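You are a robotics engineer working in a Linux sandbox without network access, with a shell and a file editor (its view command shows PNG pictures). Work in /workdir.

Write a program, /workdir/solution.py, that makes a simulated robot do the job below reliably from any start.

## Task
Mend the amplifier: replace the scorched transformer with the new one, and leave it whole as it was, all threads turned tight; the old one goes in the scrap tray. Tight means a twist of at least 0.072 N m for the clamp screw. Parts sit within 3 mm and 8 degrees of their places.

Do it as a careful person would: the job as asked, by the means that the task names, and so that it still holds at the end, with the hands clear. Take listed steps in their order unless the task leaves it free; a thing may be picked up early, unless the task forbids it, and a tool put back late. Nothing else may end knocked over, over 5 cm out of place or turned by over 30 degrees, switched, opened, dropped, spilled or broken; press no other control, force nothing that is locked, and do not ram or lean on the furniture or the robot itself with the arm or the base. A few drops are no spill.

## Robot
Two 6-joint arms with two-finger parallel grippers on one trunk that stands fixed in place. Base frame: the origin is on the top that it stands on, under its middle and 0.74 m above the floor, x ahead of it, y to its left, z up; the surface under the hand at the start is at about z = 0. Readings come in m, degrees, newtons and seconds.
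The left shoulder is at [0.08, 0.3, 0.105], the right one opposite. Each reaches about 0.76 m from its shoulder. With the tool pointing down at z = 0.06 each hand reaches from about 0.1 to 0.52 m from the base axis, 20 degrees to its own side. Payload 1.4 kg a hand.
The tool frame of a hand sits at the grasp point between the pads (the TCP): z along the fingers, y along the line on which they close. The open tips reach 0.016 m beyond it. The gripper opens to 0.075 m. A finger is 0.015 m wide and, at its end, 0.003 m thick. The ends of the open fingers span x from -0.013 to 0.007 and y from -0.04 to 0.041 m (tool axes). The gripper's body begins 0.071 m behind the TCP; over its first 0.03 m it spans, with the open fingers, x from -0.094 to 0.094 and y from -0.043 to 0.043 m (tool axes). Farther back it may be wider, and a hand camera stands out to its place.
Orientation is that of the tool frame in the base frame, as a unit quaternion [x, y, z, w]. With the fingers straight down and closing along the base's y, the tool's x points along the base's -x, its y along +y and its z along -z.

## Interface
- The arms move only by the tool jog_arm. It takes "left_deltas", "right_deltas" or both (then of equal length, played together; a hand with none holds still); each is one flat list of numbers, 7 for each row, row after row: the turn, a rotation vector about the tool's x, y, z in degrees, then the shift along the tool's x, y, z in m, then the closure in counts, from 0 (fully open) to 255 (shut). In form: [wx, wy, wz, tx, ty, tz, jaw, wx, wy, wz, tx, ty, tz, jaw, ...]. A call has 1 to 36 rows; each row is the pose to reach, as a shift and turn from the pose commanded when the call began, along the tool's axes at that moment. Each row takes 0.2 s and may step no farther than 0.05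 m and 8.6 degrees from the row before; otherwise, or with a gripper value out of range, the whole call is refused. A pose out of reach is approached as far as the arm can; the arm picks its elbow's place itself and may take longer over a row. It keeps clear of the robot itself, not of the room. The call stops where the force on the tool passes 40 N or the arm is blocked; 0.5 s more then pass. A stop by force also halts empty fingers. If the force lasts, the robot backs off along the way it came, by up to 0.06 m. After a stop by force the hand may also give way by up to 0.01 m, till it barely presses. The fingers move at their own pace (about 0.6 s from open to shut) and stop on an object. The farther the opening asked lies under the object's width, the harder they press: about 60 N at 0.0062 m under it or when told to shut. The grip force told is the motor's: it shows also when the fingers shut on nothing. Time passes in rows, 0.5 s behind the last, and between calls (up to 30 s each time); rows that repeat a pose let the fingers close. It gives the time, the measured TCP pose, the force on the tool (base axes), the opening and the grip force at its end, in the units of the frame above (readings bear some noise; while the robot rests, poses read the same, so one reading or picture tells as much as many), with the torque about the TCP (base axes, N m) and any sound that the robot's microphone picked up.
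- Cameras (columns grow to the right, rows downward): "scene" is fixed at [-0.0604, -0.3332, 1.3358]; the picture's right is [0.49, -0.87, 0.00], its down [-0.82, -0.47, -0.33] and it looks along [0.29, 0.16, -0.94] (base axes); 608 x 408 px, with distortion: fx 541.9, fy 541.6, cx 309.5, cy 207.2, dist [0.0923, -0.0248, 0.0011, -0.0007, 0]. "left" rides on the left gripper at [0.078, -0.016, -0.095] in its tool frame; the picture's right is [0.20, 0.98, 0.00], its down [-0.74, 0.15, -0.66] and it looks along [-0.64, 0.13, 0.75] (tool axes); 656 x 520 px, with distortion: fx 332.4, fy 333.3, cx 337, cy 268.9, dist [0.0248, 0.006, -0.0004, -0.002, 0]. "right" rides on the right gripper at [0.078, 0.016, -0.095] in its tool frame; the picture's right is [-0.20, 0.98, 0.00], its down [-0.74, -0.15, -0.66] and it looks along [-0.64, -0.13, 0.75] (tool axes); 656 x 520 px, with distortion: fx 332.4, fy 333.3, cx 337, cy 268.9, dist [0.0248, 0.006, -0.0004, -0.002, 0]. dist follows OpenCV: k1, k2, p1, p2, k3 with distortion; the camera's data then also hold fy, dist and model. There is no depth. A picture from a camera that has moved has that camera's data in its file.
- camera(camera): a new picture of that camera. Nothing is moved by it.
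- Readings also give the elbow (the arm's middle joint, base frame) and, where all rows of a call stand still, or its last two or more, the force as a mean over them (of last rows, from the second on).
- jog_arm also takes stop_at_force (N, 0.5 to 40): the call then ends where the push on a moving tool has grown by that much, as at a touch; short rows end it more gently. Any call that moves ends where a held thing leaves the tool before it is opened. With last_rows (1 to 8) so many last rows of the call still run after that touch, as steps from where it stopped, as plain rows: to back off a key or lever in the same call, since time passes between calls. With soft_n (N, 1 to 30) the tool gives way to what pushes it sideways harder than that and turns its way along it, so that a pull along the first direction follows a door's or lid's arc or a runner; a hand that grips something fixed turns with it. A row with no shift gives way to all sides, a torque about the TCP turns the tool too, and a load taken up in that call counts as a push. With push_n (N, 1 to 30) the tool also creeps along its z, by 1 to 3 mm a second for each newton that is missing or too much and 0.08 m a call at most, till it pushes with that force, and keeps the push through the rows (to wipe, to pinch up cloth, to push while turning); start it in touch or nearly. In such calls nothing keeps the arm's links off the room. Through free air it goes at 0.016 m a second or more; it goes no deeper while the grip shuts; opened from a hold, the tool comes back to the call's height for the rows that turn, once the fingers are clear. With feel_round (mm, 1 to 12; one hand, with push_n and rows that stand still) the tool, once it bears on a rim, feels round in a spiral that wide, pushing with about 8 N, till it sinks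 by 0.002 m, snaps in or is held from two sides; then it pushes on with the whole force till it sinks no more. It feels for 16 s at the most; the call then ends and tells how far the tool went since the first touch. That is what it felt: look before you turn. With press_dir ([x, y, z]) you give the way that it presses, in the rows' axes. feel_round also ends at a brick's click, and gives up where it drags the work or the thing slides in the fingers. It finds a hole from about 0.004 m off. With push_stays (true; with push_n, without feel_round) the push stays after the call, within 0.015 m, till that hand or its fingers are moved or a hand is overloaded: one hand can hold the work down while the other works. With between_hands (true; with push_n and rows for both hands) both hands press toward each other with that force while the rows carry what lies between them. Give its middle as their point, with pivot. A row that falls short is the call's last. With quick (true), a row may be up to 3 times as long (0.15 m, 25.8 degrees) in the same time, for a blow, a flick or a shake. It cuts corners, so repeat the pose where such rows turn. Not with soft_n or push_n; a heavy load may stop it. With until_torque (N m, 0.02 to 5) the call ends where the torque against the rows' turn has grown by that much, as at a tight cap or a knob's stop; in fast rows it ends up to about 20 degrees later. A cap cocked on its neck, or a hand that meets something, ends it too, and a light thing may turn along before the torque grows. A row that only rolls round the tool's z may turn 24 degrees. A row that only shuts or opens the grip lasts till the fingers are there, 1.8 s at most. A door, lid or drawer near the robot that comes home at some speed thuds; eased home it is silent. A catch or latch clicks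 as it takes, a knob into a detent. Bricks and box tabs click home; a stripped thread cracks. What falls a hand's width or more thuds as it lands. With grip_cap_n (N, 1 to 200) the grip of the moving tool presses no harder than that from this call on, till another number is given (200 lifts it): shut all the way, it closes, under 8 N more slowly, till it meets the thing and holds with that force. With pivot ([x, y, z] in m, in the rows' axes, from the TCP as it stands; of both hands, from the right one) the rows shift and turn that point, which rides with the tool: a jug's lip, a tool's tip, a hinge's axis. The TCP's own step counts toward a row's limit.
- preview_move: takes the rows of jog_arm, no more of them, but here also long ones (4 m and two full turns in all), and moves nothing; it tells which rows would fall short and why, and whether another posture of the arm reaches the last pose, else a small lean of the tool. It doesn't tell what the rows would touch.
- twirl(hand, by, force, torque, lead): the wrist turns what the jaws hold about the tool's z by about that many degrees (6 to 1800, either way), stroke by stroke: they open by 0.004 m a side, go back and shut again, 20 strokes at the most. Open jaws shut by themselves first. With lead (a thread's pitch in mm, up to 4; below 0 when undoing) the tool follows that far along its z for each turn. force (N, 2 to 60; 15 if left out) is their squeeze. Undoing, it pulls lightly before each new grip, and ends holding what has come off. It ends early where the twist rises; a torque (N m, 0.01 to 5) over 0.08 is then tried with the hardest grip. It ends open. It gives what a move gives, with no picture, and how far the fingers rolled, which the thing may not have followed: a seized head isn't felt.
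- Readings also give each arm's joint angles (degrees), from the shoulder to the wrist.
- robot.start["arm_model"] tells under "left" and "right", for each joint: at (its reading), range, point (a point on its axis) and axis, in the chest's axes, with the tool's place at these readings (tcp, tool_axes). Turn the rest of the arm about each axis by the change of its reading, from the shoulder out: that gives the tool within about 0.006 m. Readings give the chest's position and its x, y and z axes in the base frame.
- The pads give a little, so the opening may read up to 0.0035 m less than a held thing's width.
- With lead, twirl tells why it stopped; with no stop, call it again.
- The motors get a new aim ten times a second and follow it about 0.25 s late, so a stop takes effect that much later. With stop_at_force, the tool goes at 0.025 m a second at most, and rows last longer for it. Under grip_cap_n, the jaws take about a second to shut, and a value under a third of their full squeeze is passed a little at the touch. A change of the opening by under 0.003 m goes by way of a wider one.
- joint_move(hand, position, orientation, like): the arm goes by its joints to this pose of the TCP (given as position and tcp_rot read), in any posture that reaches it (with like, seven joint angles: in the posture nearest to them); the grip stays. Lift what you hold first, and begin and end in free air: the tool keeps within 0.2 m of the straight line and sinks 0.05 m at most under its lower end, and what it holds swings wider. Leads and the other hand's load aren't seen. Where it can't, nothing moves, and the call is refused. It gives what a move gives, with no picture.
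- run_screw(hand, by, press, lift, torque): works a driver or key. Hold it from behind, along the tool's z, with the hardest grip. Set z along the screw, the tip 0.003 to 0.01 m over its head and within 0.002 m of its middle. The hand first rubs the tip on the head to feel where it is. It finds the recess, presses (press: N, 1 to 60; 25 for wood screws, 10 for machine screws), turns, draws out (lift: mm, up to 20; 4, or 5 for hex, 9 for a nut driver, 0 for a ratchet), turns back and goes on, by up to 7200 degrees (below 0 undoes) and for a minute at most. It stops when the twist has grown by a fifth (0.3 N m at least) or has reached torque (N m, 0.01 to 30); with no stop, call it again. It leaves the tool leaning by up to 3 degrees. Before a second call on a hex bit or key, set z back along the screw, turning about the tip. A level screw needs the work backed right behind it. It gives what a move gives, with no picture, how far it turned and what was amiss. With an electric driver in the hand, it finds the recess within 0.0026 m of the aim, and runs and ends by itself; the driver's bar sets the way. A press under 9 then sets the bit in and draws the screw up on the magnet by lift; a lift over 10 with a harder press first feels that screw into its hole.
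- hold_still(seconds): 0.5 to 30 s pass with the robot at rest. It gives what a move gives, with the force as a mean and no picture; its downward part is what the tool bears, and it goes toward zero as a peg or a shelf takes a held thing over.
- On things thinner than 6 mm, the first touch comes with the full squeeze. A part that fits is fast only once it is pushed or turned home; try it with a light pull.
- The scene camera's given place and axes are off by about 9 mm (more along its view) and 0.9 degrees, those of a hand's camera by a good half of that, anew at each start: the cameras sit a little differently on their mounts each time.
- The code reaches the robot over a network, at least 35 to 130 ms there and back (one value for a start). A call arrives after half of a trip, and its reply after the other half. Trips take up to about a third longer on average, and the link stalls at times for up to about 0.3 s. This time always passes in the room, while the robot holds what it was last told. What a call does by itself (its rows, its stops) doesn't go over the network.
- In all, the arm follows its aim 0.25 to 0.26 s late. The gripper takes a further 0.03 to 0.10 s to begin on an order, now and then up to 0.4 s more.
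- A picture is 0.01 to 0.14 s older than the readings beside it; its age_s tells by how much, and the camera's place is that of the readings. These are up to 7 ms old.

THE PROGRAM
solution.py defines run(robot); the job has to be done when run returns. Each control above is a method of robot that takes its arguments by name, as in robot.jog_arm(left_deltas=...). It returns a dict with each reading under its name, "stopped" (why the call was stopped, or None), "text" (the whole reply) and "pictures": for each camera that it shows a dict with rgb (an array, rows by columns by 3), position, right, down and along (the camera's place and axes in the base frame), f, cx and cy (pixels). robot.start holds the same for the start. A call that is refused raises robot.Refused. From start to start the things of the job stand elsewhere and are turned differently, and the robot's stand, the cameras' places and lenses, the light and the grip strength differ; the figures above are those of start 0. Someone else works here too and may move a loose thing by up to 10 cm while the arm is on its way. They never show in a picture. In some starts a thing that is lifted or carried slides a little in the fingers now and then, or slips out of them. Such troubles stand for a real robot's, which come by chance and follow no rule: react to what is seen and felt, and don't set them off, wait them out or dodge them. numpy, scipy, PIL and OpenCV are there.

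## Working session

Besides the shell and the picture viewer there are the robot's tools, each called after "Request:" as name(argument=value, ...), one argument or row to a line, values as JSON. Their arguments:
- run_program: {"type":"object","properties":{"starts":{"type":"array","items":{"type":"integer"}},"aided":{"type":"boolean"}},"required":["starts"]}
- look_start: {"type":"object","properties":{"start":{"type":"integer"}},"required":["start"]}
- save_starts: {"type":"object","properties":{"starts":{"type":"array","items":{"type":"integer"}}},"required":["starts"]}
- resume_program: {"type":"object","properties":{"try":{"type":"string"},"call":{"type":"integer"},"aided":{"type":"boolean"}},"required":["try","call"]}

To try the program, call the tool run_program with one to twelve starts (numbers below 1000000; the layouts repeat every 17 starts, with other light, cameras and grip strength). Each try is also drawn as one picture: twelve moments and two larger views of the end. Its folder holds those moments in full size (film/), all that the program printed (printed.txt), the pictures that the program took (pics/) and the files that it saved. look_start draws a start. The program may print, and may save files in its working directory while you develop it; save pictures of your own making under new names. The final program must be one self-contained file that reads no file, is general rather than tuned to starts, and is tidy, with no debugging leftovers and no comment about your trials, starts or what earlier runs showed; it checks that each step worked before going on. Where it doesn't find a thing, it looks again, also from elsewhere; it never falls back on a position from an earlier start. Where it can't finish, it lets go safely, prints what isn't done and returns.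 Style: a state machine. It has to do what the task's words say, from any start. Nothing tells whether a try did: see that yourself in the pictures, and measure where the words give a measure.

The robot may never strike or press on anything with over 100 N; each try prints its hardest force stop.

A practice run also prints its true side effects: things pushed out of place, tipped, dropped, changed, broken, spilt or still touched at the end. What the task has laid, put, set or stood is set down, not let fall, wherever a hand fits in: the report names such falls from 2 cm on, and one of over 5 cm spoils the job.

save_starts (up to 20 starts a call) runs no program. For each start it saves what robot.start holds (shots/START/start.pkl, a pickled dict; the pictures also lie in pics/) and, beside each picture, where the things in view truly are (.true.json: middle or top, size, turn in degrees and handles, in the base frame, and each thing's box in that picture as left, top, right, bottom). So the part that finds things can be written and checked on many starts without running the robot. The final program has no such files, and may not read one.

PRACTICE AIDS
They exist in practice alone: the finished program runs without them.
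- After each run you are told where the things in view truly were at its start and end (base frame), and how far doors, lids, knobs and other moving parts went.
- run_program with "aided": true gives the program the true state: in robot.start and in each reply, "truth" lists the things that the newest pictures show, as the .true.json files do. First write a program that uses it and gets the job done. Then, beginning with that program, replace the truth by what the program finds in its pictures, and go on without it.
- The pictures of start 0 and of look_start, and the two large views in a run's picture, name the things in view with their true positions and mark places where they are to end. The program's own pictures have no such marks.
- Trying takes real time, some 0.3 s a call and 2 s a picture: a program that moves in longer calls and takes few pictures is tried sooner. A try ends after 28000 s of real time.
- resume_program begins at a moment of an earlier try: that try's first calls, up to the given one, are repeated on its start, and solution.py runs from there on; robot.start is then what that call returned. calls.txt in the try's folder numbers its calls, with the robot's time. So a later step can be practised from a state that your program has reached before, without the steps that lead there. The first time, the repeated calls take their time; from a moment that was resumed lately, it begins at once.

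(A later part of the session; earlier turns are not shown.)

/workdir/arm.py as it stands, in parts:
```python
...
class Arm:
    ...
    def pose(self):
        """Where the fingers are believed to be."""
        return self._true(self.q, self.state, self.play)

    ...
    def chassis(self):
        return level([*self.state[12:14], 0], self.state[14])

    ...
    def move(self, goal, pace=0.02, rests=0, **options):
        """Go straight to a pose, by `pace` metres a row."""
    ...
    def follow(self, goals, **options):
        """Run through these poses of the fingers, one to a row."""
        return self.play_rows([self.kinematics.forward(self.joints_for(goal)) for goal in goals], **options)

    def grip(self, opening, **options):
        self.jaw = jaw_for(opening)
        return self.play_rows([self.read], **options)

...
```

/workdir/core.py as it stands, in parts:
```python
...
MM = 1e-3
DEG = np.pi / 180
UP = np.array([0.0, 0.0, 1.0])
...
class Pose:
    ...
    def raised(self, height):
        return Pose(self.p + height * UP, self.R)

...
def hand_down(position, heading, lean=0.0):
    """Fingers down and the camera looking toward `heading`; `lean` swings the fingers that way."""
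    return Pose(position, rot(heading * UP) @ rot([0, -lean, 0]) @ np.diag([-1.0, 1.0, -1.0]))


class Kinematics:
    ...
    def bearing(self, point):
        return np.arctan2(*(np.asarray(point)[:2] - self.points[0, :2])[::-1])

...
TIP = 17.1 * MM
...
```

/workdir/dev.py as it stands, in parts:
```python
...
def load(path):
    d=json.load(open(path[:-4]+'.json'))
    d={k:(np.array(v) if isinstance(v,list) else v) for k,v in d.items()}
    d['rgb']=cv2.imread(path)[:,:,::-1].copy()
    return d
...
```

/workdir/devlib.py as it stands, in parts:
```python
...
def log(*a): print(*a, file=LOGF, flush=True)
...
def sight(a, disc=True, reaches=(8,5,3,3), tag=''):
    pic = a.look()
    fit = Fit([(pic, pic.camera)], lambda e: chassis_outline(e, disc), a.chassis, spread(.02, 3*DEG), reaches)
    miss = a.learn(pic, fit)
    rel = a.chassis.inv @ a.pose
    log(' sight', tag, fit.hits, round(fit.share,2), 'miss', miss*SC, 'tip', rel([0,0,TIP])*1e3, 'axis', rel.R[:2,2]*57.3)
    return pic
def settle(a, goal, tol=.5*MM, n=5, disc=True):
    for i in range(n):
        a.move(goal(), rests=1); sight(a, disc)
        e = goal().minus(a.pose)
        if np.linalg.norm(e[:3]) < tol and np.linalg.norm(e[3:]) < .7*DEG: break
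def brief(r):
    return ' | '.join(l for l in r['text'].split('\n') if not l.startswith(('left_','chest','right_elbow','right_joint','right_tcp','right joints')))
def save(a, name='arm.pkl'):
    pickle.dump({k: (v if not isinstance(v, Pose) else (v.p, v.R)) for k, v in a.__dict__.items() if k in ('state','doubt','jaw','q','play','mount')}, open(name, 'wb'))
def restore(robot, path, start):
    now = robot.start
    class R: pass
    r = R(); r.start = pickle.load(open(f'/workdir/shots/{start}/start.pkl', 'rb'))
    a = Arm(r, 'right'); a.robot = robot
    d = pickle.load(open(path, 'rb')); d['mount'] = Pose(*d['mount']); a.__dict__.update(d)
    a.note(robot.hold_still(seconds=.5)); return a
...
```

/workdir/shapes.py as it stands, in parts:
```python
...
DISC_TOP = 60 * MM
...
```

```bash
cd /workdir && cat core.py
```

```text
import cv2
import numpy as np
from scipy.optimize import least_squares
from scipy.spatial.transform import Rotation

MM = 1e-3
DEG = np.pi / 180
UP = np.array([0.0, 0.0, 1.0])


# --------------------------------------------------------------------------- geometry

def rot(vector):
    return cv2.Rodrigues(np.asarray(vector, float))[0]


def rotvec(matrix):
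    return Rotation.from_matrix(matrix).as_rotvec()


def unit(vector):
    return vector / (np.linalg.norm(vector, axis=-1, keepdims=True) + 1e-12)


def wrap(angle):
    return (angle + np.pi) % (2 * np.pi) - np.pi


class Pose:
    """A rigid placement: position p and rotation matrix R."""

    def __init__(self, p=(0, 0, 0), R=np.eye(3)):
        self.p, self.R = np.array(p, float), np.array(R, float)

    def __matmul__(self, other):
        return Pose(self.p + self.R @ other.p, self.R @ other.R)

    def __call__(self, points):
        return np.asarray(points, float) @ self.R.T + self.p

    @property
    def inv(self):
        return Pose(-self.R.T @ self.p, self.R.T)

    @property
    def yaw(self):
        return np.arctan2(self.R[1, 0] - self.R[0, 1], self.R[0, 0] + self.R[1, 1])

    @property
    def tilt(self):
        return np.arccos(np.clip(self.R[2, 2], -1, 1))

    def nudged(self, step):
        """Shifted by step[:3] and turned about its own origin by step[3:], in the outer axes."""
        return Pose(self.p + step[:3], rot(step[3:]) @ self.R)

    def raised(self, height):
        return Pose(self.p + height * UP, self.R)

    def minus(self, other):
        """The step that nudges `other` onto this pose."""
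        return np.r_[self.p - other.p, rotvec(self.R @ other.R.T)]


def level(position, yaw=0.0):
    return Pose(position, rot(yaw * UP))


def hand_down(position, heading, lean=0.0):
    """Fingers down and the camera looking toward `heading`; `lean` swings the fingers that way."""
    return Pose(position, rot(heading * UP) @ rot([0, -lean, 0]) @ np.diag([-1.0, 1.0, -1.0]))


class Kinematics:
    """The six turning joints of an arm, from the robot's own description of them."""

    def __init__(self, start, hand):
        model = start["arm_model"][hand]
        chest = Pose(start["chest position"], np.array(start["chest axes"]).T)
        self.joints = [i for i, (low, high) in enumerate(model["range"]) if high > low]
        self.zero = np.radians(model["at"])[self.joints]
        self.limits = np.radians(model["range"])[self.joints]
        self.points = chest(model["point"])[self.joints]
        self.axes = unit(np.array(model["axis"])[self.joints] @ chest.R.T)
        self.tool = chest @ Pose(model["tcp"], Rotation.from_matrix(np.array(model["tool_axes"]).T).as_matrix())

    def forward(self, q, jacobian=False):
        link, axes, points = Pose(), [], []
        for axis, point, angle in zip(self.axes, self.points, q - self.zero):
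            axes.append(link.R @ axis)
            points.append(link(point))
            turn = rot(axis * angle)
            link = link @ Pose(point - turn @ point, turn)
        tool = link @ self.tool
        if jacobian:
            return tool, np.hstack([np.cross(axes, tool.p - np.array(points)), axes]).T
        return tool

    def bearing(self, point):
        return np.arctan2(*(np.asarray(point)[:2] - self.points[0, :2])[::-1])

    def inverse(self, goal):
        """Joint angles for a pose, in the elbow-up posture; None if there are none."""
        q, bearing = self.zero.copy(), self.bearing(goal.p)
        heading = np.arctan2(-goal.R[0, 1], goal.R[1, 1])
        q[0] += bearing * self.axes[0, 2]
        q[5] += wrap(heading - bearing) * self.axes[5, 2]
        for _ in range(30):
            tool, J = self.forward(q, True)
            error = goal.minus(tool)
            if np.abs(error).max() < 1e-5:
                return q
            step = np.linalg.solve(J.T @ J + 1e-5 * np.eye(6), J.T @ error)
            q += step * min(1, 0.5 / np.abs(step).max())
        return None

    def room(self, q):
        """How far the nearest joint is from its stop; below zero where the pose is out of reach."""
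        return -np.pi if q is None else min((q - self.limits[:, 0]).min(), (self.limits[:, 1] - q).min())


# --------------------------------------------------------------------------- edge fitting

class Picture:
    """A camera picture with its lens."""

    def __init__(self, data):
        self.rgb = np.asarray(data["rgb"])
        self.smooth = cv2.GaussianBlur(self.rgb.astype(np.float32), (0, 0), 0.8)
        self.size = np.array(self.rgb.shape[1::-1])
        self.focus = np.array([data["f"], data.get("fy", data["f"])], float)
        self.centre = np.array([data["cx"], data["cy"]], float)
        self.dist = np.array(data.get("dist", np.zeros(5)), float)
        axes = np.array([data["right"], data["down"], data["along"]]).T
        self.camera = Pose(data["position"], Rotation.from_matrix(axes).as_matrix())
        self.hidden = np.zeros(self.rgb.shape[:2], np.uint8)

    def project(self, points):
        """Pixels of points given in the camera's frame."""
        depth = np.maximum(points[..., 2], 0.005)
        x, y = np.clip(points[..., 0] / depth, -2, 2), np.clip(points[..., 1] / depth, -2, 2)
        k1, k2, p1, p2, k3 = self.dist
        r2 = np.minimum(x * x + y * y, 2)
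        gain = 1 + r2 * (k1 + r2 * (k2 + r2 * k3))
        bent = [x * gain + 2 * p1 * x * y + p2 * (r2 + 2 * x * x), y * gain + p1 * (r2 + 2 * y * y) + 2 * p2 * x * y]
        return np.stack(bent, -1) * self.focus + self.centre

    def rays(self, pixels):
        """Directions, in the camera's frame, in which these pixels look."""
        K = np.array([[self.focus[0], 0, self.centre[0]], [0, self.focus[1], self.centre[1]], [0, 0, 1]])
        flat = cv2.undistortPoints(np.array(pixels, float).reshape(-1, 1, 2), K, self.dist).reshape(-1, 2)
        return unit(np.c_[flat, np.ones(len(flat))])

    def sample(self, pixels, image=None):
        image, pixels = self.smooth if image is None else image, pixels.astype(np.float32)
        return cv2.remap(image, pixels[..., 0], pixels[..., 1], cv2.INTER_LINEAR, borderMode=cv2.BORDER_REPLICATE)

    def shows(self, pixels):
        """Which pixels lie inside the picture and are not hidden."""
        column, row = np.moveaxis(np.clip(np.rint(pixels), 0, self.size - 1).astype(int), -1, 0)
        return ((pixels > 3) & (pixels < self.size - 4)).all(-1) & (self.hidden[row, column] == 0)

    def hide(self, points, margin=7):
        """Leave out of all fits what the convex hull of these points (camera's frame) covers."""
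        hull = cv2.convexHull(np.rint(self.project(points)).astype(np.int32))
        cv2.fillConvexPoly(self.hidden, hull, 1)
        cv2.polylines(self.hidden, [hull], True, 1, margin)


class Outline:
    """Points along the edges that a thing shows to an eye, in the thing's own frame.

    Each carries a cue: the change of log colour, from inside to outside, that marks its edge,
    and a fourth number, 1 where the edge is to be located by that colour change alone.
    """

    def __init__(self, eye):
        self.eye = eye
        self.rows = np.zeros((0, 13))

    def add(self, points, tangents, outward, cue, rounding=0.0):
        points, tangents, outward = np.broadcast_arrays(points, tangents, outward)
        cue = np.tile(cue, (len(points), 1))
        across = unit(np.cross(tangents, points - self.eye))
        across *= np.sign((across * outward).sum(1))[:, None]
        self.rows = np.vstack([self.rows, np.hstack([points + rounding * across, tangents, across, cue])])

    def line(self, a, b, outward, cue, count, rounding=0.0):
        a, b = np.array(a, float), np.array(b, float)
        share = (np.arange(count)[:, None] + 0.5) / count
        self.add(a + share * (b - a), unit(b - a), outward, cue, rounding)

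    def circle(self, centre, radius, cue, count, rounding=0.0, keep=None):
        angle = np.arange(count) * 2 * np.pi / count
        spokes = np.c_[np.cos(angle), np.sin(angle), np.zeros(count)]
        if keep is not None:
            spokes = spokes[keep(spokes)]
        self.add(centre + radius * spokes, np.cross(UP, spokes), spokes, cue, rounding)


def find_edges(picture, rows, pose, reach):
    """Search across each outline point for its edge. Gives pixels, normals and which were found."""
    points = pose(rows[:, :3])
    pixels = picture.project(points)
    along = unit(picture.project(points + 1e-4 * rows[:, 3:6] @ pose.R.T) - pixels)
    normals = along[:, ::-1] * [-1, 1]
    normals *= np.sign(((picture.project(points + 1e-4 * rows[:, 6:9] @ pose.R.T) - pixels) * normals).sum(1))[:, None]
    steps = np.arange(-reach - 3, reach + 4.0)
    path = pixels[:, None] + steps[:, None] * normals[:, None]
    profile = sum(picture.sample(path + k * along[:, None]) for k in (-1.5, 0, 1.5)) / 3
    change, cue = profile[:, 2:] - profile[:, :-2], rows[:, None, 9:12]
    slope = np.where(rows[:, 12:] > 0, 2 * (change * unit(cue)).sum(2), np.linalg.norm(change, axis=2))
    before, here, after = slope[:, 1:-3], slope[:, 2:-2], slope[:, 3:-1]
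    logs = np.log(profile + 10)
    match = ((logs[:, 6:] - logs[:, :-6]) * cue).sum(2)
    usable = (here >= before) & (here >= after) & (here > 6) & (match > 0.5) & picture.shows(path[:, 3:-3])
    score = usable * np.sqrt(np.abs(here)) * np.minimum(match, 2) * np.exp(-0.5 * (steps[3:-3] / reach) ** 2)
    best = np.arange(len(rows)), score.argmax(1)
    bend = np.minimum(before[best] - 2 * here[best] + after[best], -1e-6)
    offset = steps[3:-3][best[1]] + np.clip(0.5 * (before[best] - after[best]) / bend, -1, 1)
    seen = (points[:, 2] > 0.02) & picture.shows(pixels)
    return pixels + offset[:, None] * normals, normals, seen & (score[best] > 0), seen


class Fit:
    """The pose of a thing that best lays its outline on the edges in one or more pictures.

    `views` pairs each picture with its camera's pose in the frame that the thing's pose is wanted in.
    `spread` holds how far (three shifts, three turns) the guess may be off.
    """

    def __init__(self, views, shape, guess, spread, reaches=(12, 8, 5, 3, 3), start=None):
        pose, prior = start or guess, np.diag(1 / np.square(spread))
        for reach in reaches:
            matches, self.shown = [], 0
            for picture, camera in views:
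                rows = shape(pose.inv(camera.p)).rows
                hits, normals, found, seen = find_edges(picture, rows, camera.inv @ pose, reach)
                matches.append((picture, camera.inv, rows[found, :3], hits[found], normals[found]))
                self.shown += seen.sum()
            for sweep in range(5):
                misses, J = self._misses(matches, pose)
                weights = 1 / (1 + (misses / max(0.6, 0.4 * reach * 0.7 ** sweep)) ** 2) ** 2
                self.information = J.T @ (J * weights[:, None])
                pull = J.T @ (weights * misses) + prior @ pose.minus(guess)
                pose = pose.nudged(-np.linalg.solve(self.information + prior, pull))
        self.pose = pose
        self.hits = int((np.abs(misses) < 1.2).sum())
        self.share = self.hits / max(self.shown, 1)

    @staticmethod
    def _misses(matches, pose):
        misses, J = [], []
        for picture, to_camera, points, hits, normals in matches:
            arms = points @ pose.R.T
            shifted = to_camera(arms + pose.p + 1e-6 * np.vstack([np.zeros(3), np.eye(3)])[:, None])
            miss = ((picture.project(shifted) - hits) * normals).sum(2)
            gradient = (miss[1:] - miss[0]).T * 1e6
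            misses.append(miss[0])
            J.append(np.hstack([gradient, np.cross(arms, gradient)]))
        return np.concatenate(misses), np.vstack(J)


def spread(shift, turn):
    return np.r_[np.full(3, shift), np.full(3, turn)]


# --------------------------------------------------------------------------- shapes

TO_BRIGHTER = np.array([2.2, 2.2, 2.2, 0])
BRASS_TO_MAT = np.array([-10.0, 10.0, 0.0, 1])
BOARD_TO_BRASS = np.array([5.0, -5.0, 0.0, 0])
TO_BLUE = np.array([-3.3, 0.0, 3.3, 0])
STEEL_TO_DARKER = np.array([0.0, 0.0, -3.3, 0])

# A finger's silhouette in the hand camera: from the far edge round the tip to the back.
# Tool axes, with y counted outward from the gripping face.
FINGER_CORNERS = MM * np.array([
    [[-43.68, 2.08, -27.22], [-5.83, -0.26, 14.29], [5.5, 0.17, 15.56],
     [6.6, 2.67, 15.64], [6.37, 7.63, -11.23], [6.43, 18.51, -37.44]],
    [[-44.06, 1.39, -26.9], [-9.03, -0.7, 11.86], [4.72, -0.34, 16.66],
     [6.15, 2.22, 16.18], [6.27, 7.12, -11.57], [6.15, 18.12, -37.65]]])
FINGER_ROOT = MM * np.array([[-72, 0, -52], [-72, 32, -52], [8, 26, -52], [8, 0, -52]])
PALM = MM * np.array([[x, y, z] for x in (-90, 8) for y in (-70, 70) for z in (-62, -100)])
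TIP = 17.1 * MM


def finger_corners(opening, corners=FINGER_CORNERS):
    return [finger * [1, side, 1] + [0, side * opening / 2, 0] for finger, side in zip(corners, (-1, 1))]


def finger_outline(eye, opening):
    outline = Outline(eye)
    for corners in finger_corners(opening):
        for a, b, count in zip(corners, corners[1:], (24, 6, 2, 14, 20)):
            across = np.cross(b - a, a - eye)
            outward = across * np.sign(across @ (a - corners.mean(0)))
            outline.line(a + 0.1 * (b - a), b - 0.1 * (b - a), outward, TO_BRIGHTER, count)
    return outline
```

```bash
cd /workdir && cat shapes.py arm.py
```

```text
# The amplifier's frame: origin on the bench under the post, x toward the socket, y toward the wall.
DECK = 22 * MM
DISC_TOP = 60 * MM


def chassis_outline(eye, with_disc=False):
    outline = Outline(eye / MM)
    x, y = outline.eye[:2]
    if x > -90:
        outline.line([-93.1, -72, 20.7], [-93.1, 86, 20.7], [-1, 0, 1], BRASS_TO_MAT, 40, 1.76)
    if x < 160:
        outline.line([163.1, -72, 20.7], [163.1, 86, 20.7], [1, 0, 1], BRASS_TO_MAT, 40, 1.76)
    if y > -72:
        outline.line([-90, -75.2, 20.7], [160, -75.2, 20.7], [0, -1, 1], BRASS_TO_MAT, 60, 1.76)
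    if y < 80:
        outline.line([-90, 91.4, 61.6], [160, 91.4, 61.6], [0, 1, 1], BRASS_TO_MAT, 60, 1.54)
        outline.line([-93.5, 91.4, 28], [-93.5, 91.4, 58], [-1, 0, 0], BRASS_TO_MAT, 8, 1.54)
        outline.line([163.5, 91.4, 28], [163.5, 91.4, 58], [1, 0, 0], BRASS_TO_MAT, 8, 1.54)
    for a, b, outward, count in (([70, -60], [70, 76], [-1, 0], 40), ([155, -60], [155, 76], [1, 0], 40),
                                 ([72, -62], [153, -62], [0, -1], 26), ([72, 78], [153, 78], [0, 1], 26)):
        height = 22.8 if (outline.eye[:2] - a) @ outward > 0 else 26.1
        outline.line([*a, height], [*b, height], [*outward, 0], BOARD_TO_BRASS, count)
    for centre, radius, count in (([103, 53, 58.8], 9.4, 20), ([135, 53, 58.8], 9.4, 20),
                                  ([137, 8, 40.6], 4.6, 12), ([137, -12, 40.6], 4.6, 12)):
        outline.circle(centre, radius, TO_BLUE, count)
    if with_disc:
        outline.circle([0, 0, 60], 23.67, STEEL_TO_DARKER, 40)
    outline.rows[:, :3] *= MM
    return outline


# --------------------------------------------------------------------------- the arm

FULL_OPENING = 0.075
SHUT = 255
PLAY = np.array([0.12, 0.02, 0.02, 0.04, 0.04, 0.04]) * DEG
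SAG = np.array([0.0, -0.8, 0.8, -3.9, -3.0, 0.0]) * DEG
FINGERS_FROM_TCP = Pose(MM * np.array([0.4, 0.55, -2.5]))


def jaw_for(opening):
    return float(np.clip(SHUT * (1 - opening / FULL_OPENING), 0, SHUT))


class Arm:
    """The working arm, with a running estimate of where its fingers truly are.

    The joints' readings are off by unknown amounts. A Kalman filter learns these from pictures of the
    amplifier. Its state: six joint offsets, six numbers of slack that fade as the arm moves on, and
    the amplifier's x, y and yaw.
    """

    SLACK = spread(0.7 * MM, 0.15 * DEG)

    def __init__(self, robot, hand):
        self.robot, self.hand = robot, hand
        self.kinematics = Kinematics(robot.start, hand)
        self.state = np.zeros(15)
        self.doubt = np.diag(np.r_[np.array([0.4, 0.7, 0.7, 1.5, 2.5, 3.0]) * DEG, self.SLACK, 1, 1, 1] ** 2)
        self.jaw, self.q, self.play = 0.0, None, np.zeros(6)
        self.note(robot.start)
        self.mount = self.read.inv @ Picture(robot.start["pictures"][hand]).camera

    def note(self, reply):
        """Take in the readings of a reply."""
        self.reply = reply
        self.read = Pose(reply[self.hand + "_position"], Rotation.from_quat(reply[self.hand + "_tcp_rot"]).as_matrix())
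        self.opening = reply[self.hand + "_width"]
        self.force = np.array(reply[self.hand + "_ft_force"])
        q = self.kinematics.inverse(self.read)
        if self.q is not None:
            self.play = np.clip(self.play - (q - self.q), -PLAY, PLAY)
            kept = np.ones(15)
            kept[6:12] = 0.95 * np.exp(-np.abs(q - self.q).max() / (25 * DEG))
            self.state *= kept
            self.doubt = self.doubt * np.outer(kept, kept)
            self.doubt[6:12, 6:12] += np.diag((1 - kept[6:12] ** 2) * self.SLACK ** 2)
        self.q = q
        return reply

    def _true(self, q, state, play):
        sag = SAG * self.kinematics.forward(q, True)[1][2]
        return (self.kinematics.forward(q + state[:6] + play + sag) @ FINGERS_FROM_TCP).nudged(state[6:12])

    @property
    def pose(self):
        """Where the fingers are believed to be."""
        return self._true(self.q, self.state, self.play)

    @property
    def chassis(self):
        return level([*self.state[12:14], 0], self.state[14])

    def joints_for(self, goal):
        """The joint readings at which the fingers would truly be at this pose."""
        aim = self.read @ self.pose.inv @ goal
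        for _ in range(3):
            q = self.kinematics.inverse(aim)
            if q is None:
                return None
            aim = aim.nudged(goal.minus(self._true(q, self.state, np.clip(self.play - (q - self.q), -PLAY, PLAY))))
        return self.kinematics.inverse(aim)

    def room(self, goal):
        return self.kinematics.room(self.joints_for(goal))

    def play_rows(self, aims, **options):
        """Run through these poses, given as the readings to reach."""
        for first in range(0, len(aims), 36):
            rows = []
            for aim in aims[first:first + 36]:
                step = self.read.inv @ aim
                rows += [*np.degrees(rotvec(step.R)), *step.p, self.jaw]
            reply = self.note(self.robot.jog_arm(**{self.hand + "_deltas": [float(v) for v in rows]}, **options))
            if reply["stopped"]:
                break
        return reply

    def move(self, goal, pace=0.02, rests=0, **options):
        """Go straight to a pose, by `pace` metres a row."""
        q = self.joints_for(goal)
        if q is None:
            raise Trouble("a pose is out of the arm's reach")
        step = self.kinematics.forward(q).minus(self.read)
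        count = int(max(np.linalg.norm(step[:3]) / pace, np.linalg.norm(step[3:]) / (7 * DEG))) + 1
        shares = [*np.arange(1, count + 1) / count, *[1] * rests]
        return self.play_rows([self.read.nudged(step * share) for share in shares], **options)

    def swing(self, goal):
        """Go to a pose by the joints, which keeps every row within their ranges."""
        q = self.joints_for(goal)
        if self.kinematics.room(q) < 0:
            raise Trouble("a pose is out of the arm's reach")
        fine = [self.kinematics.forward(self.q + share * (q - self.q)) for share in np.linspace(0, 1, 11)]
        steps = np.array([b.minus(a) for a, b in zip(fine, fine[1:])])
        count = int(10 * max(np.linalg.norm(steps[:, :3], axis=1).max() / 0.03,
                             np.linalg.norm(steps[:, 3:], axis=1).max() / (7 * DEG))) + 1
        shares = np.arange(1, count + 1) / count
        return self.play_rows([self.kinematics.forward(self.q + share * (q - self.q)) for share in shares])

    def follow(self, goals, **options):
        """Run through these poses of the fingers, one to a row."""
        return self.play_rows([self.kinematics.forward(self.joints_for(goal)) for goal in goals], **options)

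    def grip(self, opening, **options):
        self.jaw = jaw_for(opening)
        return self.play_rows([self.read], **options)

    def look(self):
        """A picture from the hand's camera, with the fingers masked and the camera's believed pose."""
        reply = self.robot.camera(camera=self.hand)
        picture = Picture(reply["pictures"][self.hand])
        picture.camera = self.pose @ self.mount
        to_camera = self.mount.inv
        for corners, root in zip(finger_corners(self.opening), finger_corners(self.opening, [FINGER_ROOT] * 2)):
            picture.hide(to_camera(corners[:5]))
            picture.hide(to_camera(np.vstack([corners[[0, 4, 5]], root])))
        picture.hide(to_camera(PALM))
        return picture

    def find_mount(self, pictures):
        """Measure how the camera sits on the hand from the outline of the open fingers."""
        picture, to_camera = pictures[0], self.mount.inv
        rows = finger_outline(self.mount.p, self.opening).rows
        pixels = picture.project(to_camera(rows[:, :3]))
        normals = unit(picture.project(to_camera(rows[:, :3] + 1e-4 * rows[:, 6:9])) - pixels)
        grid = np.stack(np.meshgrid(np.arange(-15, 15.1), np.arange(-15, 15.1), np.arange(-24, 25, 3)), -1).reshape(-1, 3) * MM
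        pixels = picture.project(to_camera(rows[:, :3]) + grid[:, None])
        score = 0
        for picture in pictures:
            shade = np.log(cv2.GaussianBlur(picture.smooth.mean(2), (0, 0), 1.5) + 10)
            rise = picture.sample(pixels + 2 * normals, shade) - picture.sample(pixels - 2 * normals, shade)
            score = score + np.clip(rise, -0.15, 0.15).sum(1)
        fit = Fit([(picture, self.mount) for picture in pictures], lambda eye: finger_outline(eye, self.opening),
                  Pose(), spread(0.03, 0.15 * DEG), (6, 4, 3, 3), Pose(self.mount.R @ grid[score.argmax()]))
        if fit.share > 0.7:
            self.mount = fit.pose.inv @ self.mount
        return fit.share > 0.7

    def learn(self, picture, fit):
        """Update the filter with a fit of the amplifier in a picture just taken."""
        seen = picture.camera.inv @ fit.pose

        def surprise(state):
            return (self._true(self.q, state, self.play) @ self.mount @ seen).minus(level([*state[12:14], 0], state[14]))

        miss = surprise(self.state)
        H = np.array([surprise(self.state + 1e-5 * axis) - miss for axis in np.eye(15)]).T * 1e5
        noise = np.linalg.inv(fit.information + np.eye(6)) + np.diag(spread(0.1 * MM, 0.03 * DEG) ** 2)
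        expected = H @ self.doubt @ H.T + noise
        gain = self.doubt @ H.T @ np.linalg.inv(expected)
        self.state -= gain @ miss
        self.doubt -= gain @ expected @ gain.T
        picture.camera = self.pose @ self.mount
        return miss


class Trouble(Exception):
    """A step cannot go on as planned."""
```

```bash
cd /workdir && cat devlib.py exp.py dev.py mont.py; cat mk
```

```text
import pickle, os, json
np.set_printoptions(precision=2, suppress=True, linewidth=200)
LOGF = open('log.txt', 'w')
def log(*a): print(*a, file=LOGF, flush=True)
SC = np.array([1e3]*3+[57.296]*3)
def sight(a, disc=True, reaches=(8,5,3,3), tag=''):
    pic = a.look()
    fit = Fit([(pic, pic.camera)], lambda e: chassis_outline(e, disc), a.chassis, spread(.02, 3*DEG), reaches)
    miss = a.learn(pic, fit)
    rel = a.chassis.inv @ a.pose
    log(' sight', tag, fit.hits, round(fit.share,2), 'miss', miss*SC, 'tip', rel([0,0,TIP])*1e3, 'axis', rel.R[:2,2]*57.3)
    return pic
def settle(a, goal, tol=.5*MM, n=5, disc=True):
    for i in range(n):
        a.move(goal(), rests=1); sight(a, disc)
        e = goal().minus(a.pose)
        if np.linalg.norm(e[:3]) < tol and np.linalg.norm(e[3:]) < .7*DEG: break
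def brief(r):
    return ' | '.join(l for l in r['text'].split('\n') if not l.startswith(('left_','chest','right_elbow','right_joint','right_tcp','right joints')))
def save(a, name='arm.pkl'):
    pickle.dump({k: (v if not isinstance(v, Pose) else (v.p, v.R)) for k, v in a.__dict__.items() if k in ('state','doubt','jaw','q','play','mount')}, open(name, 'wb'))
def restore(robot, path, start):
    now = robot.start
    class R: pass
    r = R(); r.start = pickle.load(open(f'/workdir/shots/{start}/start.pkl', 'rb'))
    a = Arm(r, 'right'); a.robot = robot
    d = pickle.load(open(path, 'rb')); d['mount'] = Pose(*d['mount']); a.__dict__.update(d)
    a.note(robot.hold_still(seconds=.5)); return a
def begin(robot):
    a = Arm(robot, 'right'); pic = Picture(robot.start['pictures']['right']); nom = a.mount
    log('mount', a.find_mount([pic]), a.mount.minus(nom)*SC)
    T = {t['name']: t for t in robot.start['truth']}
    a.state[12:] = [*T['clamp disc']['centre'][:2], T['amplifier chassis']['yaw']*DEG]
    c = a.chassis.p; b = a.kinematics.bearing(c)
    a.swing(hand_down(c+.13*UP, b-.5, .1)); sight(a, reaches=(30,20,12,8,5,3,3))
    a.swing(hand_down(c+.12*UP, b+.6, 0)); sight(a, reaches=(20,12,8,5,3,3))
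    a.swing(hand_down(c+.10*UP, b, 0)); sight(a)
    log('offsets', a.state[:6]*57.3, a.state[12:14]*1e3, a.state[14]*57.3)
    return a, b, T

def screw(robot):
    return [(t['name'][6:],t['centre'], t['yaw'], t['tilt']) for t in robot.camera(camera='right')['truth'] if 'clamp' in t['name']]
def run(robot):
    a, b, T = begin(robot)
    a.grip(.018)
    at = lambda z, h: hand_down(a.chassis.p+(DISC_TOP+TIP+z)*UP, b+h*DEG)
    S = 90
    a.move(at(.012, -S)); sight(a)
    a.move(at(.006, -S)); sight(a)
    z = .0007
    for k in range(9):
        settle(a, lambda: at(z, -S), n=2, tol=.8*MM)
        r = a.grip(0, grip_cap_n=40); log('shut', brief(r)); sight(a)
        r = a.follow([at(z+.00035*u, -S+2*S*u) for u in np.arange(1,25)/24]); log('turned', brief(r)); sight(a)
        r = a.grip(.018); sight(a); log(k, screw(robot))
        z += .00035
        a.follow([at(z+.001, S-2*S*u) for u in np.arange(1,10)/9], quick=True)
        save(a, f'arm{k}.pkl')
import json, cv2, numpy as np, glob, os
from scipy.spatial.transform import Rotation as Rot
from mont import montage
np.set_printoptions(precision=4, suppress=True, linewidth=200)
def load(path):
    d=json.load(open(path[:-4]+'.json'))
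    d={k:(np.array(v) if isinstance(v,list) else v) for k,v in d.items()}
    d['rgb']=cv2.imread(path)[:,:,::-1].copy()
    return d
def Kof(d): return np.array([[d['f'],0,d['cx']],[0,d['fy'],d['cy']],[0,0,1.]])
def flipc(uv): return np.array([655,519])-np.array(uv,float)
import sys, cv2, numpy as np
def montage(files, cols, out, scale=1.0, labels=None):
    ims=[cv2.imread(f) if isinstance(f,str) else f for f in files]
    ims=[cv2.resize(i,None,fx=scale,fy=scale,interpolation=cv2.INTER_CUBIC if scale>1 else cv2.INTER_AREA) for i in ims]
    h=max(i.shape[0] for i in ims); w=max(i.shape[1] for i in ims)
    rows=(len(ims)+cols-1)//cols
    M=np.zeros((rows*h,cols*w,3),np.uint8)
    for k,i in enumerate(ims):
        r,c=divmod(k,cols); M[r*h:r*h+i.shape[0],c*w:c*w+i.shape[1]]=i
        if labels: cv2.putText(M,str(labels[k]),(c*w+5,r*h+18),0,0.55,(255,0,255),2)
    cv2.imwrite(out,M)
if __name__=='__main__':
    out=sys.argv[1]; cols=int(sys.argv[2]); sc=float(sys.argv[3]); fs=sys.argv[4:]
    montage(fs,cols,out,sc,[f.split('/')[-1][:-4] for f in fs])
cat core.py shapes.py arm.py devlib.py exp.py > solution.py
```

```bash
cd /workdir && ls runs/007_start11 | head -30; ls runs/007_start11/pics | tail -4; tail -12 runs/007_start11/calls.txt | cut -c1-200; cat start0/pics/000_scene.true.json 2>/dev/null | head -5; python3 -c "
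import json
for t in json.load(open('shots/11/pics/000_scene.true.json')) if isinstance(json.load(open('shots/11/pics/000_scene.true.json')),list) else json.load(open('shots/11/pics/000_scene.true.json'))['things']: print(t)
"; cat t9.py | head -40
```

```text
arm0.pkl
arm1.pkl
arm2.pkl
arm3.pkl
arm4.pkl
arm5.pkl
arm6.pkl
arm7.pkl
arm8.pkl
calls.txt
film
film.png
log.txt
pics
printed.txt
solution.py
130_right.json
130_right.png
131_right.json
131_right.png
102 116.2 s jog_arm
103 116.2 s camera
104 117.2 s jog_arm
105 117.3 s camera
106 118.5 s jog_arm
107 118.6 s camera
108 124.1 s jog_arm
109 124.2 s camera
110 125.6 s jog_arm
111 125.7 s camera
112 125.8 s camera
113 128.2 s jog_arm
{'name': 'amplifier chassis', 'centre': [0.287, -0.157, 0.031], 'size': [0.26, 0.17, 0.062], 'yaw': -86.0, 'tilt': 0, 'foot_top_z': [0.0, 0.062], 'box': [255, 149, 417, 290]}
{'name': 'new transformer', 'centre': [0.381, -0.412, 0.024], 'size': [0.077, 0.058, 0.03], 'yaw': 41.0, 'tilt': 0, 'foot_top_z': [0.009, 0.039], 'box': [412, 122, 442, 153]}
{'name': 'clamp disc', 'centre': [0.276, -0.122, 0.053], 'size': [0.048, 0.048, 0.014], 'yaw': -86.0, 'tilt': 0, 'foot_top_z': [0.046, 0.06], 'box': [309, 212, 336, 238]}
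{'name': 'clamp screw', 'centre': [0.276, -0.122, 0.052], 'size': [0.009, 0.009, 0.024], 'yaw': -86.0, 'tilt': 0, 'foot_top_z': [0.04, 0.064], 'box': [321, 221, 326, 226]}
{'name': 'scorched transformer', 'centre': [0.277, -0.132, 0.037], 'size': [0.077, 0.058, 0.03], 'yaw': -86.0, 'tilt': 0, 'foot_top_z': [0.022, 0.052], 'box': [307, 212, 347, 245]}
{'name': 'scrap', 'top': [0.377, 0.147, 0.004], 'size': [0.144, 0.194], 'yaw': -97.0}
{'name': 'yellow test lead', 'centre': [0.32, 0.32, 0.003], 'corners': [[0.23, 0.347, 0.007], [0.23, 0.293, 0.007], [0.387, 0.3, 0.002], [0.394, 0.34, 0.002]], 'top_z': 0.007, 'box': [62, 264, 117, 356]}
{'name': 'leaflet', 'centre': [0.558, -0.181, 0.133], 'size': [0.42, 0.193, 0.265], 'yaw': -90.0, 'tilt': 0, 'foot_top_z': [0.0, 0.265], 'box': [161, -1, 400, 182]}
{'name': 'scrap tray', 'centre': [0.377, 0.147, 0.015], 'size': [0.15, 0.2, 0.03], 'yaw': -97.0, 'tilt': 0, 'foot_top_z': [0.0, 0.03], 'box': [120, 181, 221, 300]}
{'name': 'red test lead', 'centre': [0.319, 0.43, 0.003], 'corners': [[0.23, 0.457, 0.007], [0.23, 0.403, 0.007], [0.393, 0.41, 0.002], [0.39, 0.447, 0.002]], 'top_z': 0.007, 'box': [1, 309, 6, 320]}
{'name': 'spares board', 'centre': [0.298, -0.424, 0.011], 'size': [0.19, 0.28, 0.021], 'yaw': -94.0, 'tilt': 0, 'foot_top_z': [0.0, 0.021], 'box': [383, 110, 528, 248]}
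{'name': 'yellow plug', 'centre': [0.196, 0.293, 0.007], 'size': [0.014, 0.014, 0.072], 'yaw': -90.0, 'tilt': 90, 'foot_top_z': [0.0, 0.014], 'box': [112, 342, 129, 383]}
{'name': 'yellow plug', 'centre': [0.196, 0.347, 0.007], 'size': [0.014, 0.014, 0.072], 'yaw': -90.0, 'tilt': 90, 'foot_top_z': [0.0, 0.014], 'box': [82, 355, 92, 367]}
{'name': 'cross screwdriver', 'centre': [0.293, -0.486, 0.024], 'size': [0.204, 0.034, 0.031], 'yaw': -4.0, 'tilt': 0, 'foot_top_z': [0.009, 0.04], 'handles': [[0.237, -0.481, 0.024]], 'box': [496, 179, 514, 204]}
{'name': 'red plug', 'centre': [0.206, 0.457, 0.007], 'size': [0.014, 0.014, 0.052], 'yaw': -90.0, 'tilt': 90, 'foot_top_z': [0.0, 0.014], 'box': [12, 387, 27, 415]}
{'name': 'blue test lead', 'centre': [0.319, -0.61, 0.003], 'corners': [[0.23, -0.583, 0.007], [0.23, -0.637, 0.007], [0.386, -0.629, 0.002], [0.389, -0.587, 0.002]], 'top_z': 0.007, 'box': [519, 104, 564, 171]}
from core import *
from dev import *
import pickle, sys
from lib0 import Kin
G=dict(dx0=-92.5,dx1=162.5,dy0=-74.5,dz=19.5,dr=2.5,wy=91.5,wz=60.5,wr=1.5,wx0=-93.5,wx1=163.5,px0=70,px1=155,py0=-62,py1=78,pz=25.8,pb=23,
 c1x=103,c1y=53,c2x=135,c2y=53,cz=58.8,cr=9.4,s1x=137,s1y=8,s2x=137,s2y=-12,sz=40.7,sr=4.6,oz=60,orr=23.6,ob=0.0)
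def shape(G,disc=True):
    g={k:v*MM for k,v in G.items()}
    def f(eye):
        o=Outline(eye); x,y=eye[:2]
        if x>-.09: o.line([g['dx0'],-.072,g['dz']],[g['dx0'],.086,g['dz']],[-1,0,1],BRASS_TO_MAT,40,g['dr'])
        if x<.16: o.line([g['dx1'],-.072,g['dz']],[g['dx1'],.086,g['dz']],[1,0,1],BRASS_TO_MAT,40,g['dr'])
        if y>-.072: o.line([-.09,g['dy0'],g['dz']],[.16,g['dy0'],g['dz']],[0,-1,1],BRASS_TO_MAT,60,g['dr'])
        if y<.08:
            o.line([-.09,g['wy'],g['wz']],[.16,g['wy'],g['wz']],[0,1,1],BRASS_TO_MAT,60,g['wr'])
            o.line([g['wx0'],g['wy'],.028],[g['wx0'],g['wy'],.058],[-1,0,0],BRASS_TO_MAT,8,g['wr'])
            o.line([g['wx1'],g['wy'],.028],[g['wx1'],g['wy'],.058],[1,0,0],BRASS_TO_MAT,8,g['wr'])
        z=lambda h: g['pz'] if h else g['pb']
        o.line([g['px0'],-.06,z(x>.07)],[g['px0'],.076,z(x>.07)],[-1,0,0],BOARD_TO_BRASS,40)
        o.line([g['px1'],-.06,z(x<.155)],[g['px1'],.076,z(x<.155)],[1,0,0],BOARD_TO_BRASS,40)
        o.line([.072,g['py0'],z(y>-.062)],[.153,g['py0'],z(y>-.062)],[0,-1,0],BOARD_TO_BRASS,26)
        o.line([.072,g['py1'],z(y<.078)],[.153,g['py1'],z(y<.078)],[0,1,0],BOARD_TO_BRASS,26)
        for k,z,r,n in [('c1','cz','cr',20),('c2','cz','cr',20),('s1','sz','sr',12),('s2','sz','sr',12)]:
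            o.circle([g[k+'x'],g[k+'y'],g[z]],g[r],TO_BLUE,n)
        if disc: o.circle([0,0,g['oz']],g['orr'],STEEL_TO_DARKER,40,g['ob'])
        return o
    return f
NOM=Pose([.0783,.016,-.095],Rot.from_matrix(np.array([[-0.2021,0.9794,-0.0012],[-0.739,-0.1533,-0.6561],[-0.6427,-0.1317,0.7547]]).T).as_matrix())
def hide_fingers(pic,mount,w):
    for c,r in zip(finger_corners(w),finger_corners(w,[FINGER_ROOT]*2)):
        pic.hide(mount.inv(c[[0,1,2,3,4]])); pic.hide(mount.inv(np.vstack([c[[0,4,5]],r])))
    pic.hide(mount.inv(PALM))
def draw(pic,shp,pose,s=1.5):
    rows=shp(pose.inv.p).rows; hit,n,ok,seen=find_edges(pic,rows,pose,3)
    im=(255*(pic.rgb[:,:,::-1]/255.)**.75).astype(np.uint8); 
    im=cv2.resize(im,None,fx=s,fy=s,interpolation=cv2.INTER_CUBIC)
    cs,_=cv2.findContours(pic.hidden,cv2.RETR_LIST,1); cv2.drawContours(im,[(c*s).astype(int) for c in cs],-1,(0,255,255),1)
    uv=pic.project(pose(rows[:,:3])); ok&=np.linalg.norm(hit-uv,axis=1)<1.2
    for p,o,z in zip(uv,ok,seen):
        if z: cv2.circle(im,tuple(int(round(v*16)) for v in (p+.5)*s-.5),18,(255,0,255) if o else (255,255,0),-1,cv2.LINE_AA,4)
```

View /workdir/start0/pics/000_scene.png

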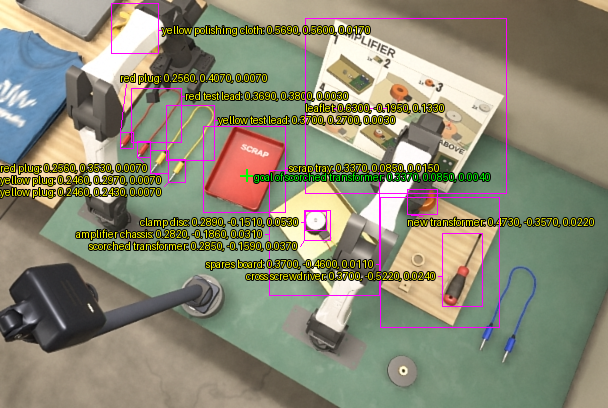

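```bash
cd /workdir && cat > exp.py <<'EOF'

def screw(robot):
    return [(t['name'][6:],t['centre'], t['yaw'], t['tilt']) for t in robot.camera(camera='right')['truth'] if 'clamp' in t['name']]
def run(robot):
    a = restore(robot, '/workdir/runs/007_start11/arm8.pkl', 11)
    b = a.kinematics.bearing(a.chassis.p)
    at = lambda z, h: hand_down(a.chassis.p+(DISC_TOP+TIP+z)*UP, b+h*DEG)
    S = 90
    z = .0007+9*.0004
    for k in range(9, 17):
        sight(a)
        settle(a, lambda: at(z, -S), n=2, tol=.8*MM)
        r = a.grip(0, grip_cap_n=40); log('shut', brief(r)); sight(a)
        r = a.follow([at(z+.0004*u, -S+2*S*u) for u in np.arange(1,25)/24]); log('turned', brief(r)); sight(a)
        log(k, screw(robot)); save(a, f'held{k}.pkl')
        r = a.move(a.pose.raised(.002), rests=2); log('pull', brief(r)); sight(a)
        log(k, screw(robot))
        r = a.move(at(z+.0004, S), rests=1)
        r = a.grip(.018); sight(a); log(k, screw(robot))
        z += .0003
        a.follow([at(z+.001, S-2*S*u) for u in np.arange(1,10)/9], quick=True)
        save(a, f'arm{k}.pkl')
EOF
sh mk
```

```text
(no output)
```

Request:
resume_program(
  try="007_start11",
  call=113,
  aided=true,
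)

```text
start 11: the program ran to its end; ended at 252 s after 141 calls; force stops 0; side effects: none; picture: runs/008_start11/film.png
truly, at the start (base frame, m): amplifier chassis middle [0.287, -0.157, 0.031], turned -86.0 degrees; new transformer middle [0.381, -0.412, 0.024], turned 41.0 degrees; clamp disc middle [0.276, -0.122, 0.053], turned -86.0 degrees; clamp screw middle [0.276, -0.122, 0.052], turned -86.0 degrees; scorched transformer middle [0.277, -0.132, 0.037], turned -86.0 degrees; scrap top [0.377, 0.147, 0.004], turned -97.0 degrees; yellow test lead middle [0.32, 0.32, 0.003]; leaflet middle [0.558, -0.181, 0.133], turned -90.0 degrees; scrap tray middle [0.377, 0.147, 0.015], turned -97.0 degrees; red test lead middle [0.319, 0.43, 0.003]; spares board middle [0.298, -0.424, 0.011], turned -94.0 degrees; yellow plug middle [0.196, 0.293, 0.007], turned -90.0 degrees; yellow plug middle [0.196, 0.347, 0.007], turned -90.0 degrees; cross screwdriver middle [0.293, -0.486, 0.024], turned -4.0 degrees; red plug middle [0.206, 0.457, 0.007], turned -90.0 degrees; blue test lead middle [0.319, -0.61, 0.003]
truly, at the end (base frame, m): amplifier chassis middle [0.286, -0.157, 0.031], turned -86.0 degrees; new transformer middle [0.381, -0.412, 0.024], turned 41.0 degrees; clamp disc middle [0.276, -0.122, 0.053], turned -80.0 degrees; clamp screw middle [0.276, -0.123, 0.056], turned 49.0 degrees; scorched transformer middle [0.277, -0.132, 0.037], turned -86.0 degrees; scrap top [0.377, 0.147, 0.004], turned -97.0 degrees; yellow test lead middle [0.32, 0.32, 0.003]; scrap tray middle [0.377, 0.147, 0.015], turned -97.0 degrees; red test lead middle [0.319, 0.43, 0.003]; yellow plug middle [0.196, 0.293, 0.007], turned -90.0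 degrees; yellow plug middle [0.196, 0.347, 0.007], turned -90.0 degrees; leaflet middle [0.558, -0.181, 0.133], turned -90.0 degrees; red plug middle [0.206, 0.457, 0.007], turned -90.0 degrees; spares board middle [0.298, -0.424, 0.011], turned -94.0 degrees; yellow polishing cloth middle [0.519, 0.61, 0.017], its own corners [[0.501, 0.616, 0.001], [0.475, 0.54, 0.001], [0.579, 0.601, 0.001], [0.61, 0.663, 0.001]], 22% lying open; cross screwdriver middle [0.293, -0.486, 0.024], turned -4.0 degrees
```

```bash
cd /workdir && cat runs/008_start11/log.txt | grep -v '^ sight' | cut -c1-230; ls runs/008_start11/pics | tail -3
```

```text
shut time_s: 133.5 | right_position: [0.2779, -0.1193, 0.081] | right_ft_force: [-1.2, -1.4, -0.2] | right_mean force: [0.01, -1.04, 0.08] | right_torque: [0.03, -0.05, 0.04] | right_width: 0.0076 | right_gripper_force: 29.1
turned time_s: 139.3 | right_position: [0.2757, -0.1175, 0.0843] | right_ft_force: [1.7, 2.2, 3.0] | right_torque: [0.0, 0.04, -0.03] | right_width: 0.0076 | right_gripper_force: 28.5
9 [('disc', [0.276, -0.123, 0.053], -89.0, 0), ('screw', [0.276, -0.123, 0.056], -76.0, 0)]
pull time_s: 140.7 | right_position: [0.2754, -0.118, 0.0849] | right_ft_force: [0.7, 0.0, -0.6] | right_mean force: [-0.02, -0.52, -0.41] | right_torque: [0.01, 0.01, -0.03] | right_width: 0.0076 | right_gripper_force: 28.2
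9 [('disc', [0.276, -0.123, 0.053], -89.0, 0), ('screw', [0.276, -0.123, 0.057], -76.0, 0)]
9 [('disc', [0.276, -0.123, 0.053], -89.0, 0), ('screw', [0.276, -0.123, 0.056], -79.0, 0)]
shut time_s: 147.9 | right_position: [0.2778, -0.119, 0.0814] | right_ft_force: [0.0, -2.3, 4.2] | right_mean force: [0.13, -0.57, 1.01] | right_torque: [0.05, 0.0, 0.07] | right_width: 0.0076 | right_gripper_force: 44.5
turned time_s: 153.6 | right_position: [0.2761, -0.1181, 0.0842] | right_ft_force: [0.8, 2.4, 7.5] | right_torque: [0.0, -0.01, -0.07] | right_width: 0.0076 | right_gripper_force: 43.8
10 [('disc', [0.276, -0.123, 0.053], -89.0, 0), ('screw', [0.277, -0.123, 0.056], 102.0, 1)]
pull time_s: 154.9 | right_position: [0.2757, -0.1182, 0.0847] | right_ft_force: [0.1, 0.4, -0.6] | right_mean force: [-0.2, -0.15, -0.65] | right_torque: [-0.04, 0.02, -0.01] | right_width: 0.0076 | right_gripper_force: 44.4
10 [('disc', [0.276, -0.123, 0.053], -89.0, 0), ('screw', [0.276, -0.123, 0.056], 102.0, 1)]
10 [('disc', [0.276, -0.123, 0.053], -89.0, 0), ('screw', [0.276, -0.123, 0.056], 102.0, 0)]
shut time_s: 163.3 | right_position: [0.2771, -0.1187, 0.0813] | right_ft_force: [-0.4, -2.7, 0.0] | right_mean force: [0.93, -0.22, 0.64] | right_torque: [0.07, 0.05, 0.04] | right_width: 0.0076 | right_gripper_force: 43.1
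turned time_s: 168.9 | right_position: [0.2764, -0.1181, 0.0842] | right_ft_force: [1.2, 4.0, 4.3] | right_torque: [-0.01, 0.05, -0.07] | right_width: 0.0076 | right_gripper_force: 43.0
11 [('disc', [0.276, -0.123, 0.053], -89.0, 0), ('screw', [0.277, -0.123, 0.056], -77.0, 1)]
pull time_s: 170.3 | right_position: [0.2763, -0.1183, 0.0847] | right_ft_force: [-0.7, -0.6, -0.4] | right_mean force: [-0.31, -0.65, -1.17] | right_torque: [0.02, 0.03, -0.04] | right_width: 0.0076 | right_gripper_force: 43.3
11 [('disc', [0.276, -0.123, 0.053], -89.0, 0), ('screw', [0.276, -0.123, 0.056], -77.0, 1)]
11 [('disc', [0.276, -0.123, 0.053], -89.0, 0), ('screw', [0.276, -0.122, 0.056], -77.0, 0)]
shut time_s: 178.8 | right_position: [0.2785, -0.1206, 0.0804] | right_ft_force: [1.8, 1.7, 0.0] | right_mean force: [1.1, 1.17, 0.07] | right_torque: [-0.04, 0.04, 0.01] | right_width: 0.0079 | right_gripper_force: 41.7
turned time_s: 184.5 | right_position: [0.2751, -0.1176, 0.0841] | right_ft_force: [2.7, 1.1, 0.5] | right_torque: [-0.04, -0.02, -0.04] | right_width: 0.0079 | right_gripper_force: 41.6
12 [('disc', [0.276, -0.123, 0.053], -90.0, 0), ('screw', [0.277, -0.123, 0.057], 95.0, 3)]
pull time_s: 185.9 | right_position: [0.275, -0.1178, 0.0857] | right_ft_force: [0.3, -0.2, -1.9] | right_mean force: [0.27, 0.22, -1.66] | right_torque: [0.01, 0.01, -0.02] | right_width: 0.0079 | right_gripper_force: 41.1
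12 [('disc', [0.276, -0.123, 0.053], -90.0, 0), ('screw', [0.276, -0.123, 0.059], 95.0, 3)]
12 [('disc', [0.277, -0.123, 0.053], -90.0, 0), ('screw', [0.276, -0.123, 0.056], 94.0, 0)]
shut time_s: 194.4 | right_position: [0.2776, -0.1186, 0.0821] | right_ft_force: [-0.7, -1.4, -0.2] | right_mean force: [-1.05, -1.18, -0.09] | right_torque: [0.02, -0.01, 0.04] | right_width: 0.0076 | right_gripper_force: 42.9
turned time_s: 200.0 | right_position: [0.276, -0.118, 0.0849] | right_ft_force: [0.7, 2.3, 4.5] | right_torque: [0.03, 0.02, -0.06] | right_width: 0.0076 | right_gripper_force: 43.4
13 [('disc', [0.276, -0.123, 0.053], -90.0, 0), ('screw', [0.276, -0.123, 0.056], -87.0, 2)]
pull time_s: 201.6 | right_position: [0.2759, -0.118, 0.0851] | right_ft_force: [-0.8, -1.0, 0.0] | right_mean force: [-0.69, -0.58, -1.22] | right_torque: [-0.02, -0.01, -0.03] | right_width: 0.0076 | right_gripper_force: 43.0
13 [('disc', [0.276, -0.123, 0.053], -90.0, 0), ('screw', [0.276, -0.123, 0.057], -86.0, 2)]
13 [('disc', [0.276, -0.123, 0.053], -90.0, 0), ('screw', [0.276, -0.122, 0.056], -86.0, 0)]
shut time_s: 210.4 | right_position: [0.2772, -0.1186, 0.082] | right_ft_force: [0.2, -0.6, 0.9] | right_mean force: [0.52, -0.09, 0.35] | right_torque: [0.06, -0.02, -0.01] | right_width: 0.0076 | right_gripper_force: 42.4
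turned time_s: 216.1 | right_position: [0.2764, -0.1178, 0.0851] | right_ft_force: [1.3, 1.3, 0.2] | right_torque: [0.03, -0.01, -0.03] | right_width: 0.0076 | right_gripper_force: 42.1
14 [('disc', [0.276, -0.123, 0.053], -90.0, 0), ('screw', [0.276, -0.123, 0.056], 93.0, 1)]
pull time_s: 217.5 | right_position: [0.2759, -0.1179, 0.0862] | right_ft_force: [0.8, -0.6, 0.6] | right_mean force: [0.51, -0.1, -0.05] | right_torque: [0.05, 0.02, -0.04] | right_width: 0.0076 | right_gripper_force: 42.5
14 [('disc', [0.276, -0.123, 0.053], -90.0, 0), ('screw', [0.276, -0.123, 0.057], 93.0, 2)]
14 [('disc', [0.276, -0.123, 0.053], -90.0, 0), ('screw', [0.276, -0.122, 0.056], 93.0, 0)]
shut time_s: 224.8 | right_position: [0.2771, -0.1191, 0.083] | right_ft_force: [-1.6, -2.0, -0.3] | right_mean force: [-0.82, -1.14, 0.02] | right_torque: [0.03, -0.04, 0.01] | right_width: 0.0076 | right_gripper_force: 41.1
turned time_s: 230.4 | right_position: [0.2756, -0.1176, 0.0857] | right_ft_force: [1.6, 1.4, 5.3] | right_torque: [0.04, 0.0, -0.02] | right_width: 0.0076 | right_gripper_force: 41.4
15 [('disc', [0.276, -0.123, 0.053], -90.0, 0), ('screw', [0.276, -0.123, 0.056], -76.0, 1)]
pull time_s: 231.8 | right_position: [0.276, -0.1183, 0.0867] | right_ft_force: [-0.3, -1.5, -0.6] | right_mean force: [-0.98, -1.12, -1.36] | right_torque: [-0.02, -0.03, 0.0] | right_width: 0.0076 | right_gripper_force: 41.8
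15 [('disc', [0.276, -0.123, 0.053], -90.0, 0), ('screw', [0.276, -0.123, 0.057], -76.0, 1)]
15 [('disc', [0.276, -0.123, 0.053], -90.0, 0), ('screw', [0.276, -0.122, 0.056], -75.0, 0)]
shut time_s: 240.3 | right_position: [0.277, -0.119, 0.0833] | right_ft_force: [-1.6, -0.9, 0.2] | right_mean force: [-1.51, -1.0, -0.48] | right_torque: [-0.01, 0.02, 0.01] | right_width: 0.0076 | right_gripper_force: 40.5
turned time_s: 246.0 | right_position: [0.2762, -0.1186, 0.0848] | right_ft_force: [-1.5, -0.4, 1.2] | right_torque: [0.01, -0.03, -0.08] | right_width: 0.0076 | right_gripper_force: 40.8
16 [('disc', [0.276, -0.122, 0.053], -80.0, 0), ('screw', [0.276, -0.123, 0.056], 49.0, 1)]
pull time_s: 247.4 | right_position: [0.276, -0.1186, 0.0859] | right_ft_force: [-0.3, 0.2, -1.2] | right_mean force: [0.15, 0.2, -1.35] | right_torque: [-0.01, -0.01, 0.01] | right_width: 0.0076 | right_gripper_force: 40.7
16 [('disc', [0.276, -0.122, 0.053], -80.0, 0), ('screw', [0.276, -0.123, 0.057], 49.0, 1)]
16 [('disc', [0.276, -0.122, 0.053], -80.0, 0), ('screw', [0.276, -0.123, 0.056], 49.0, 0)]
284_right.png
285_right.json
285_right.png
```

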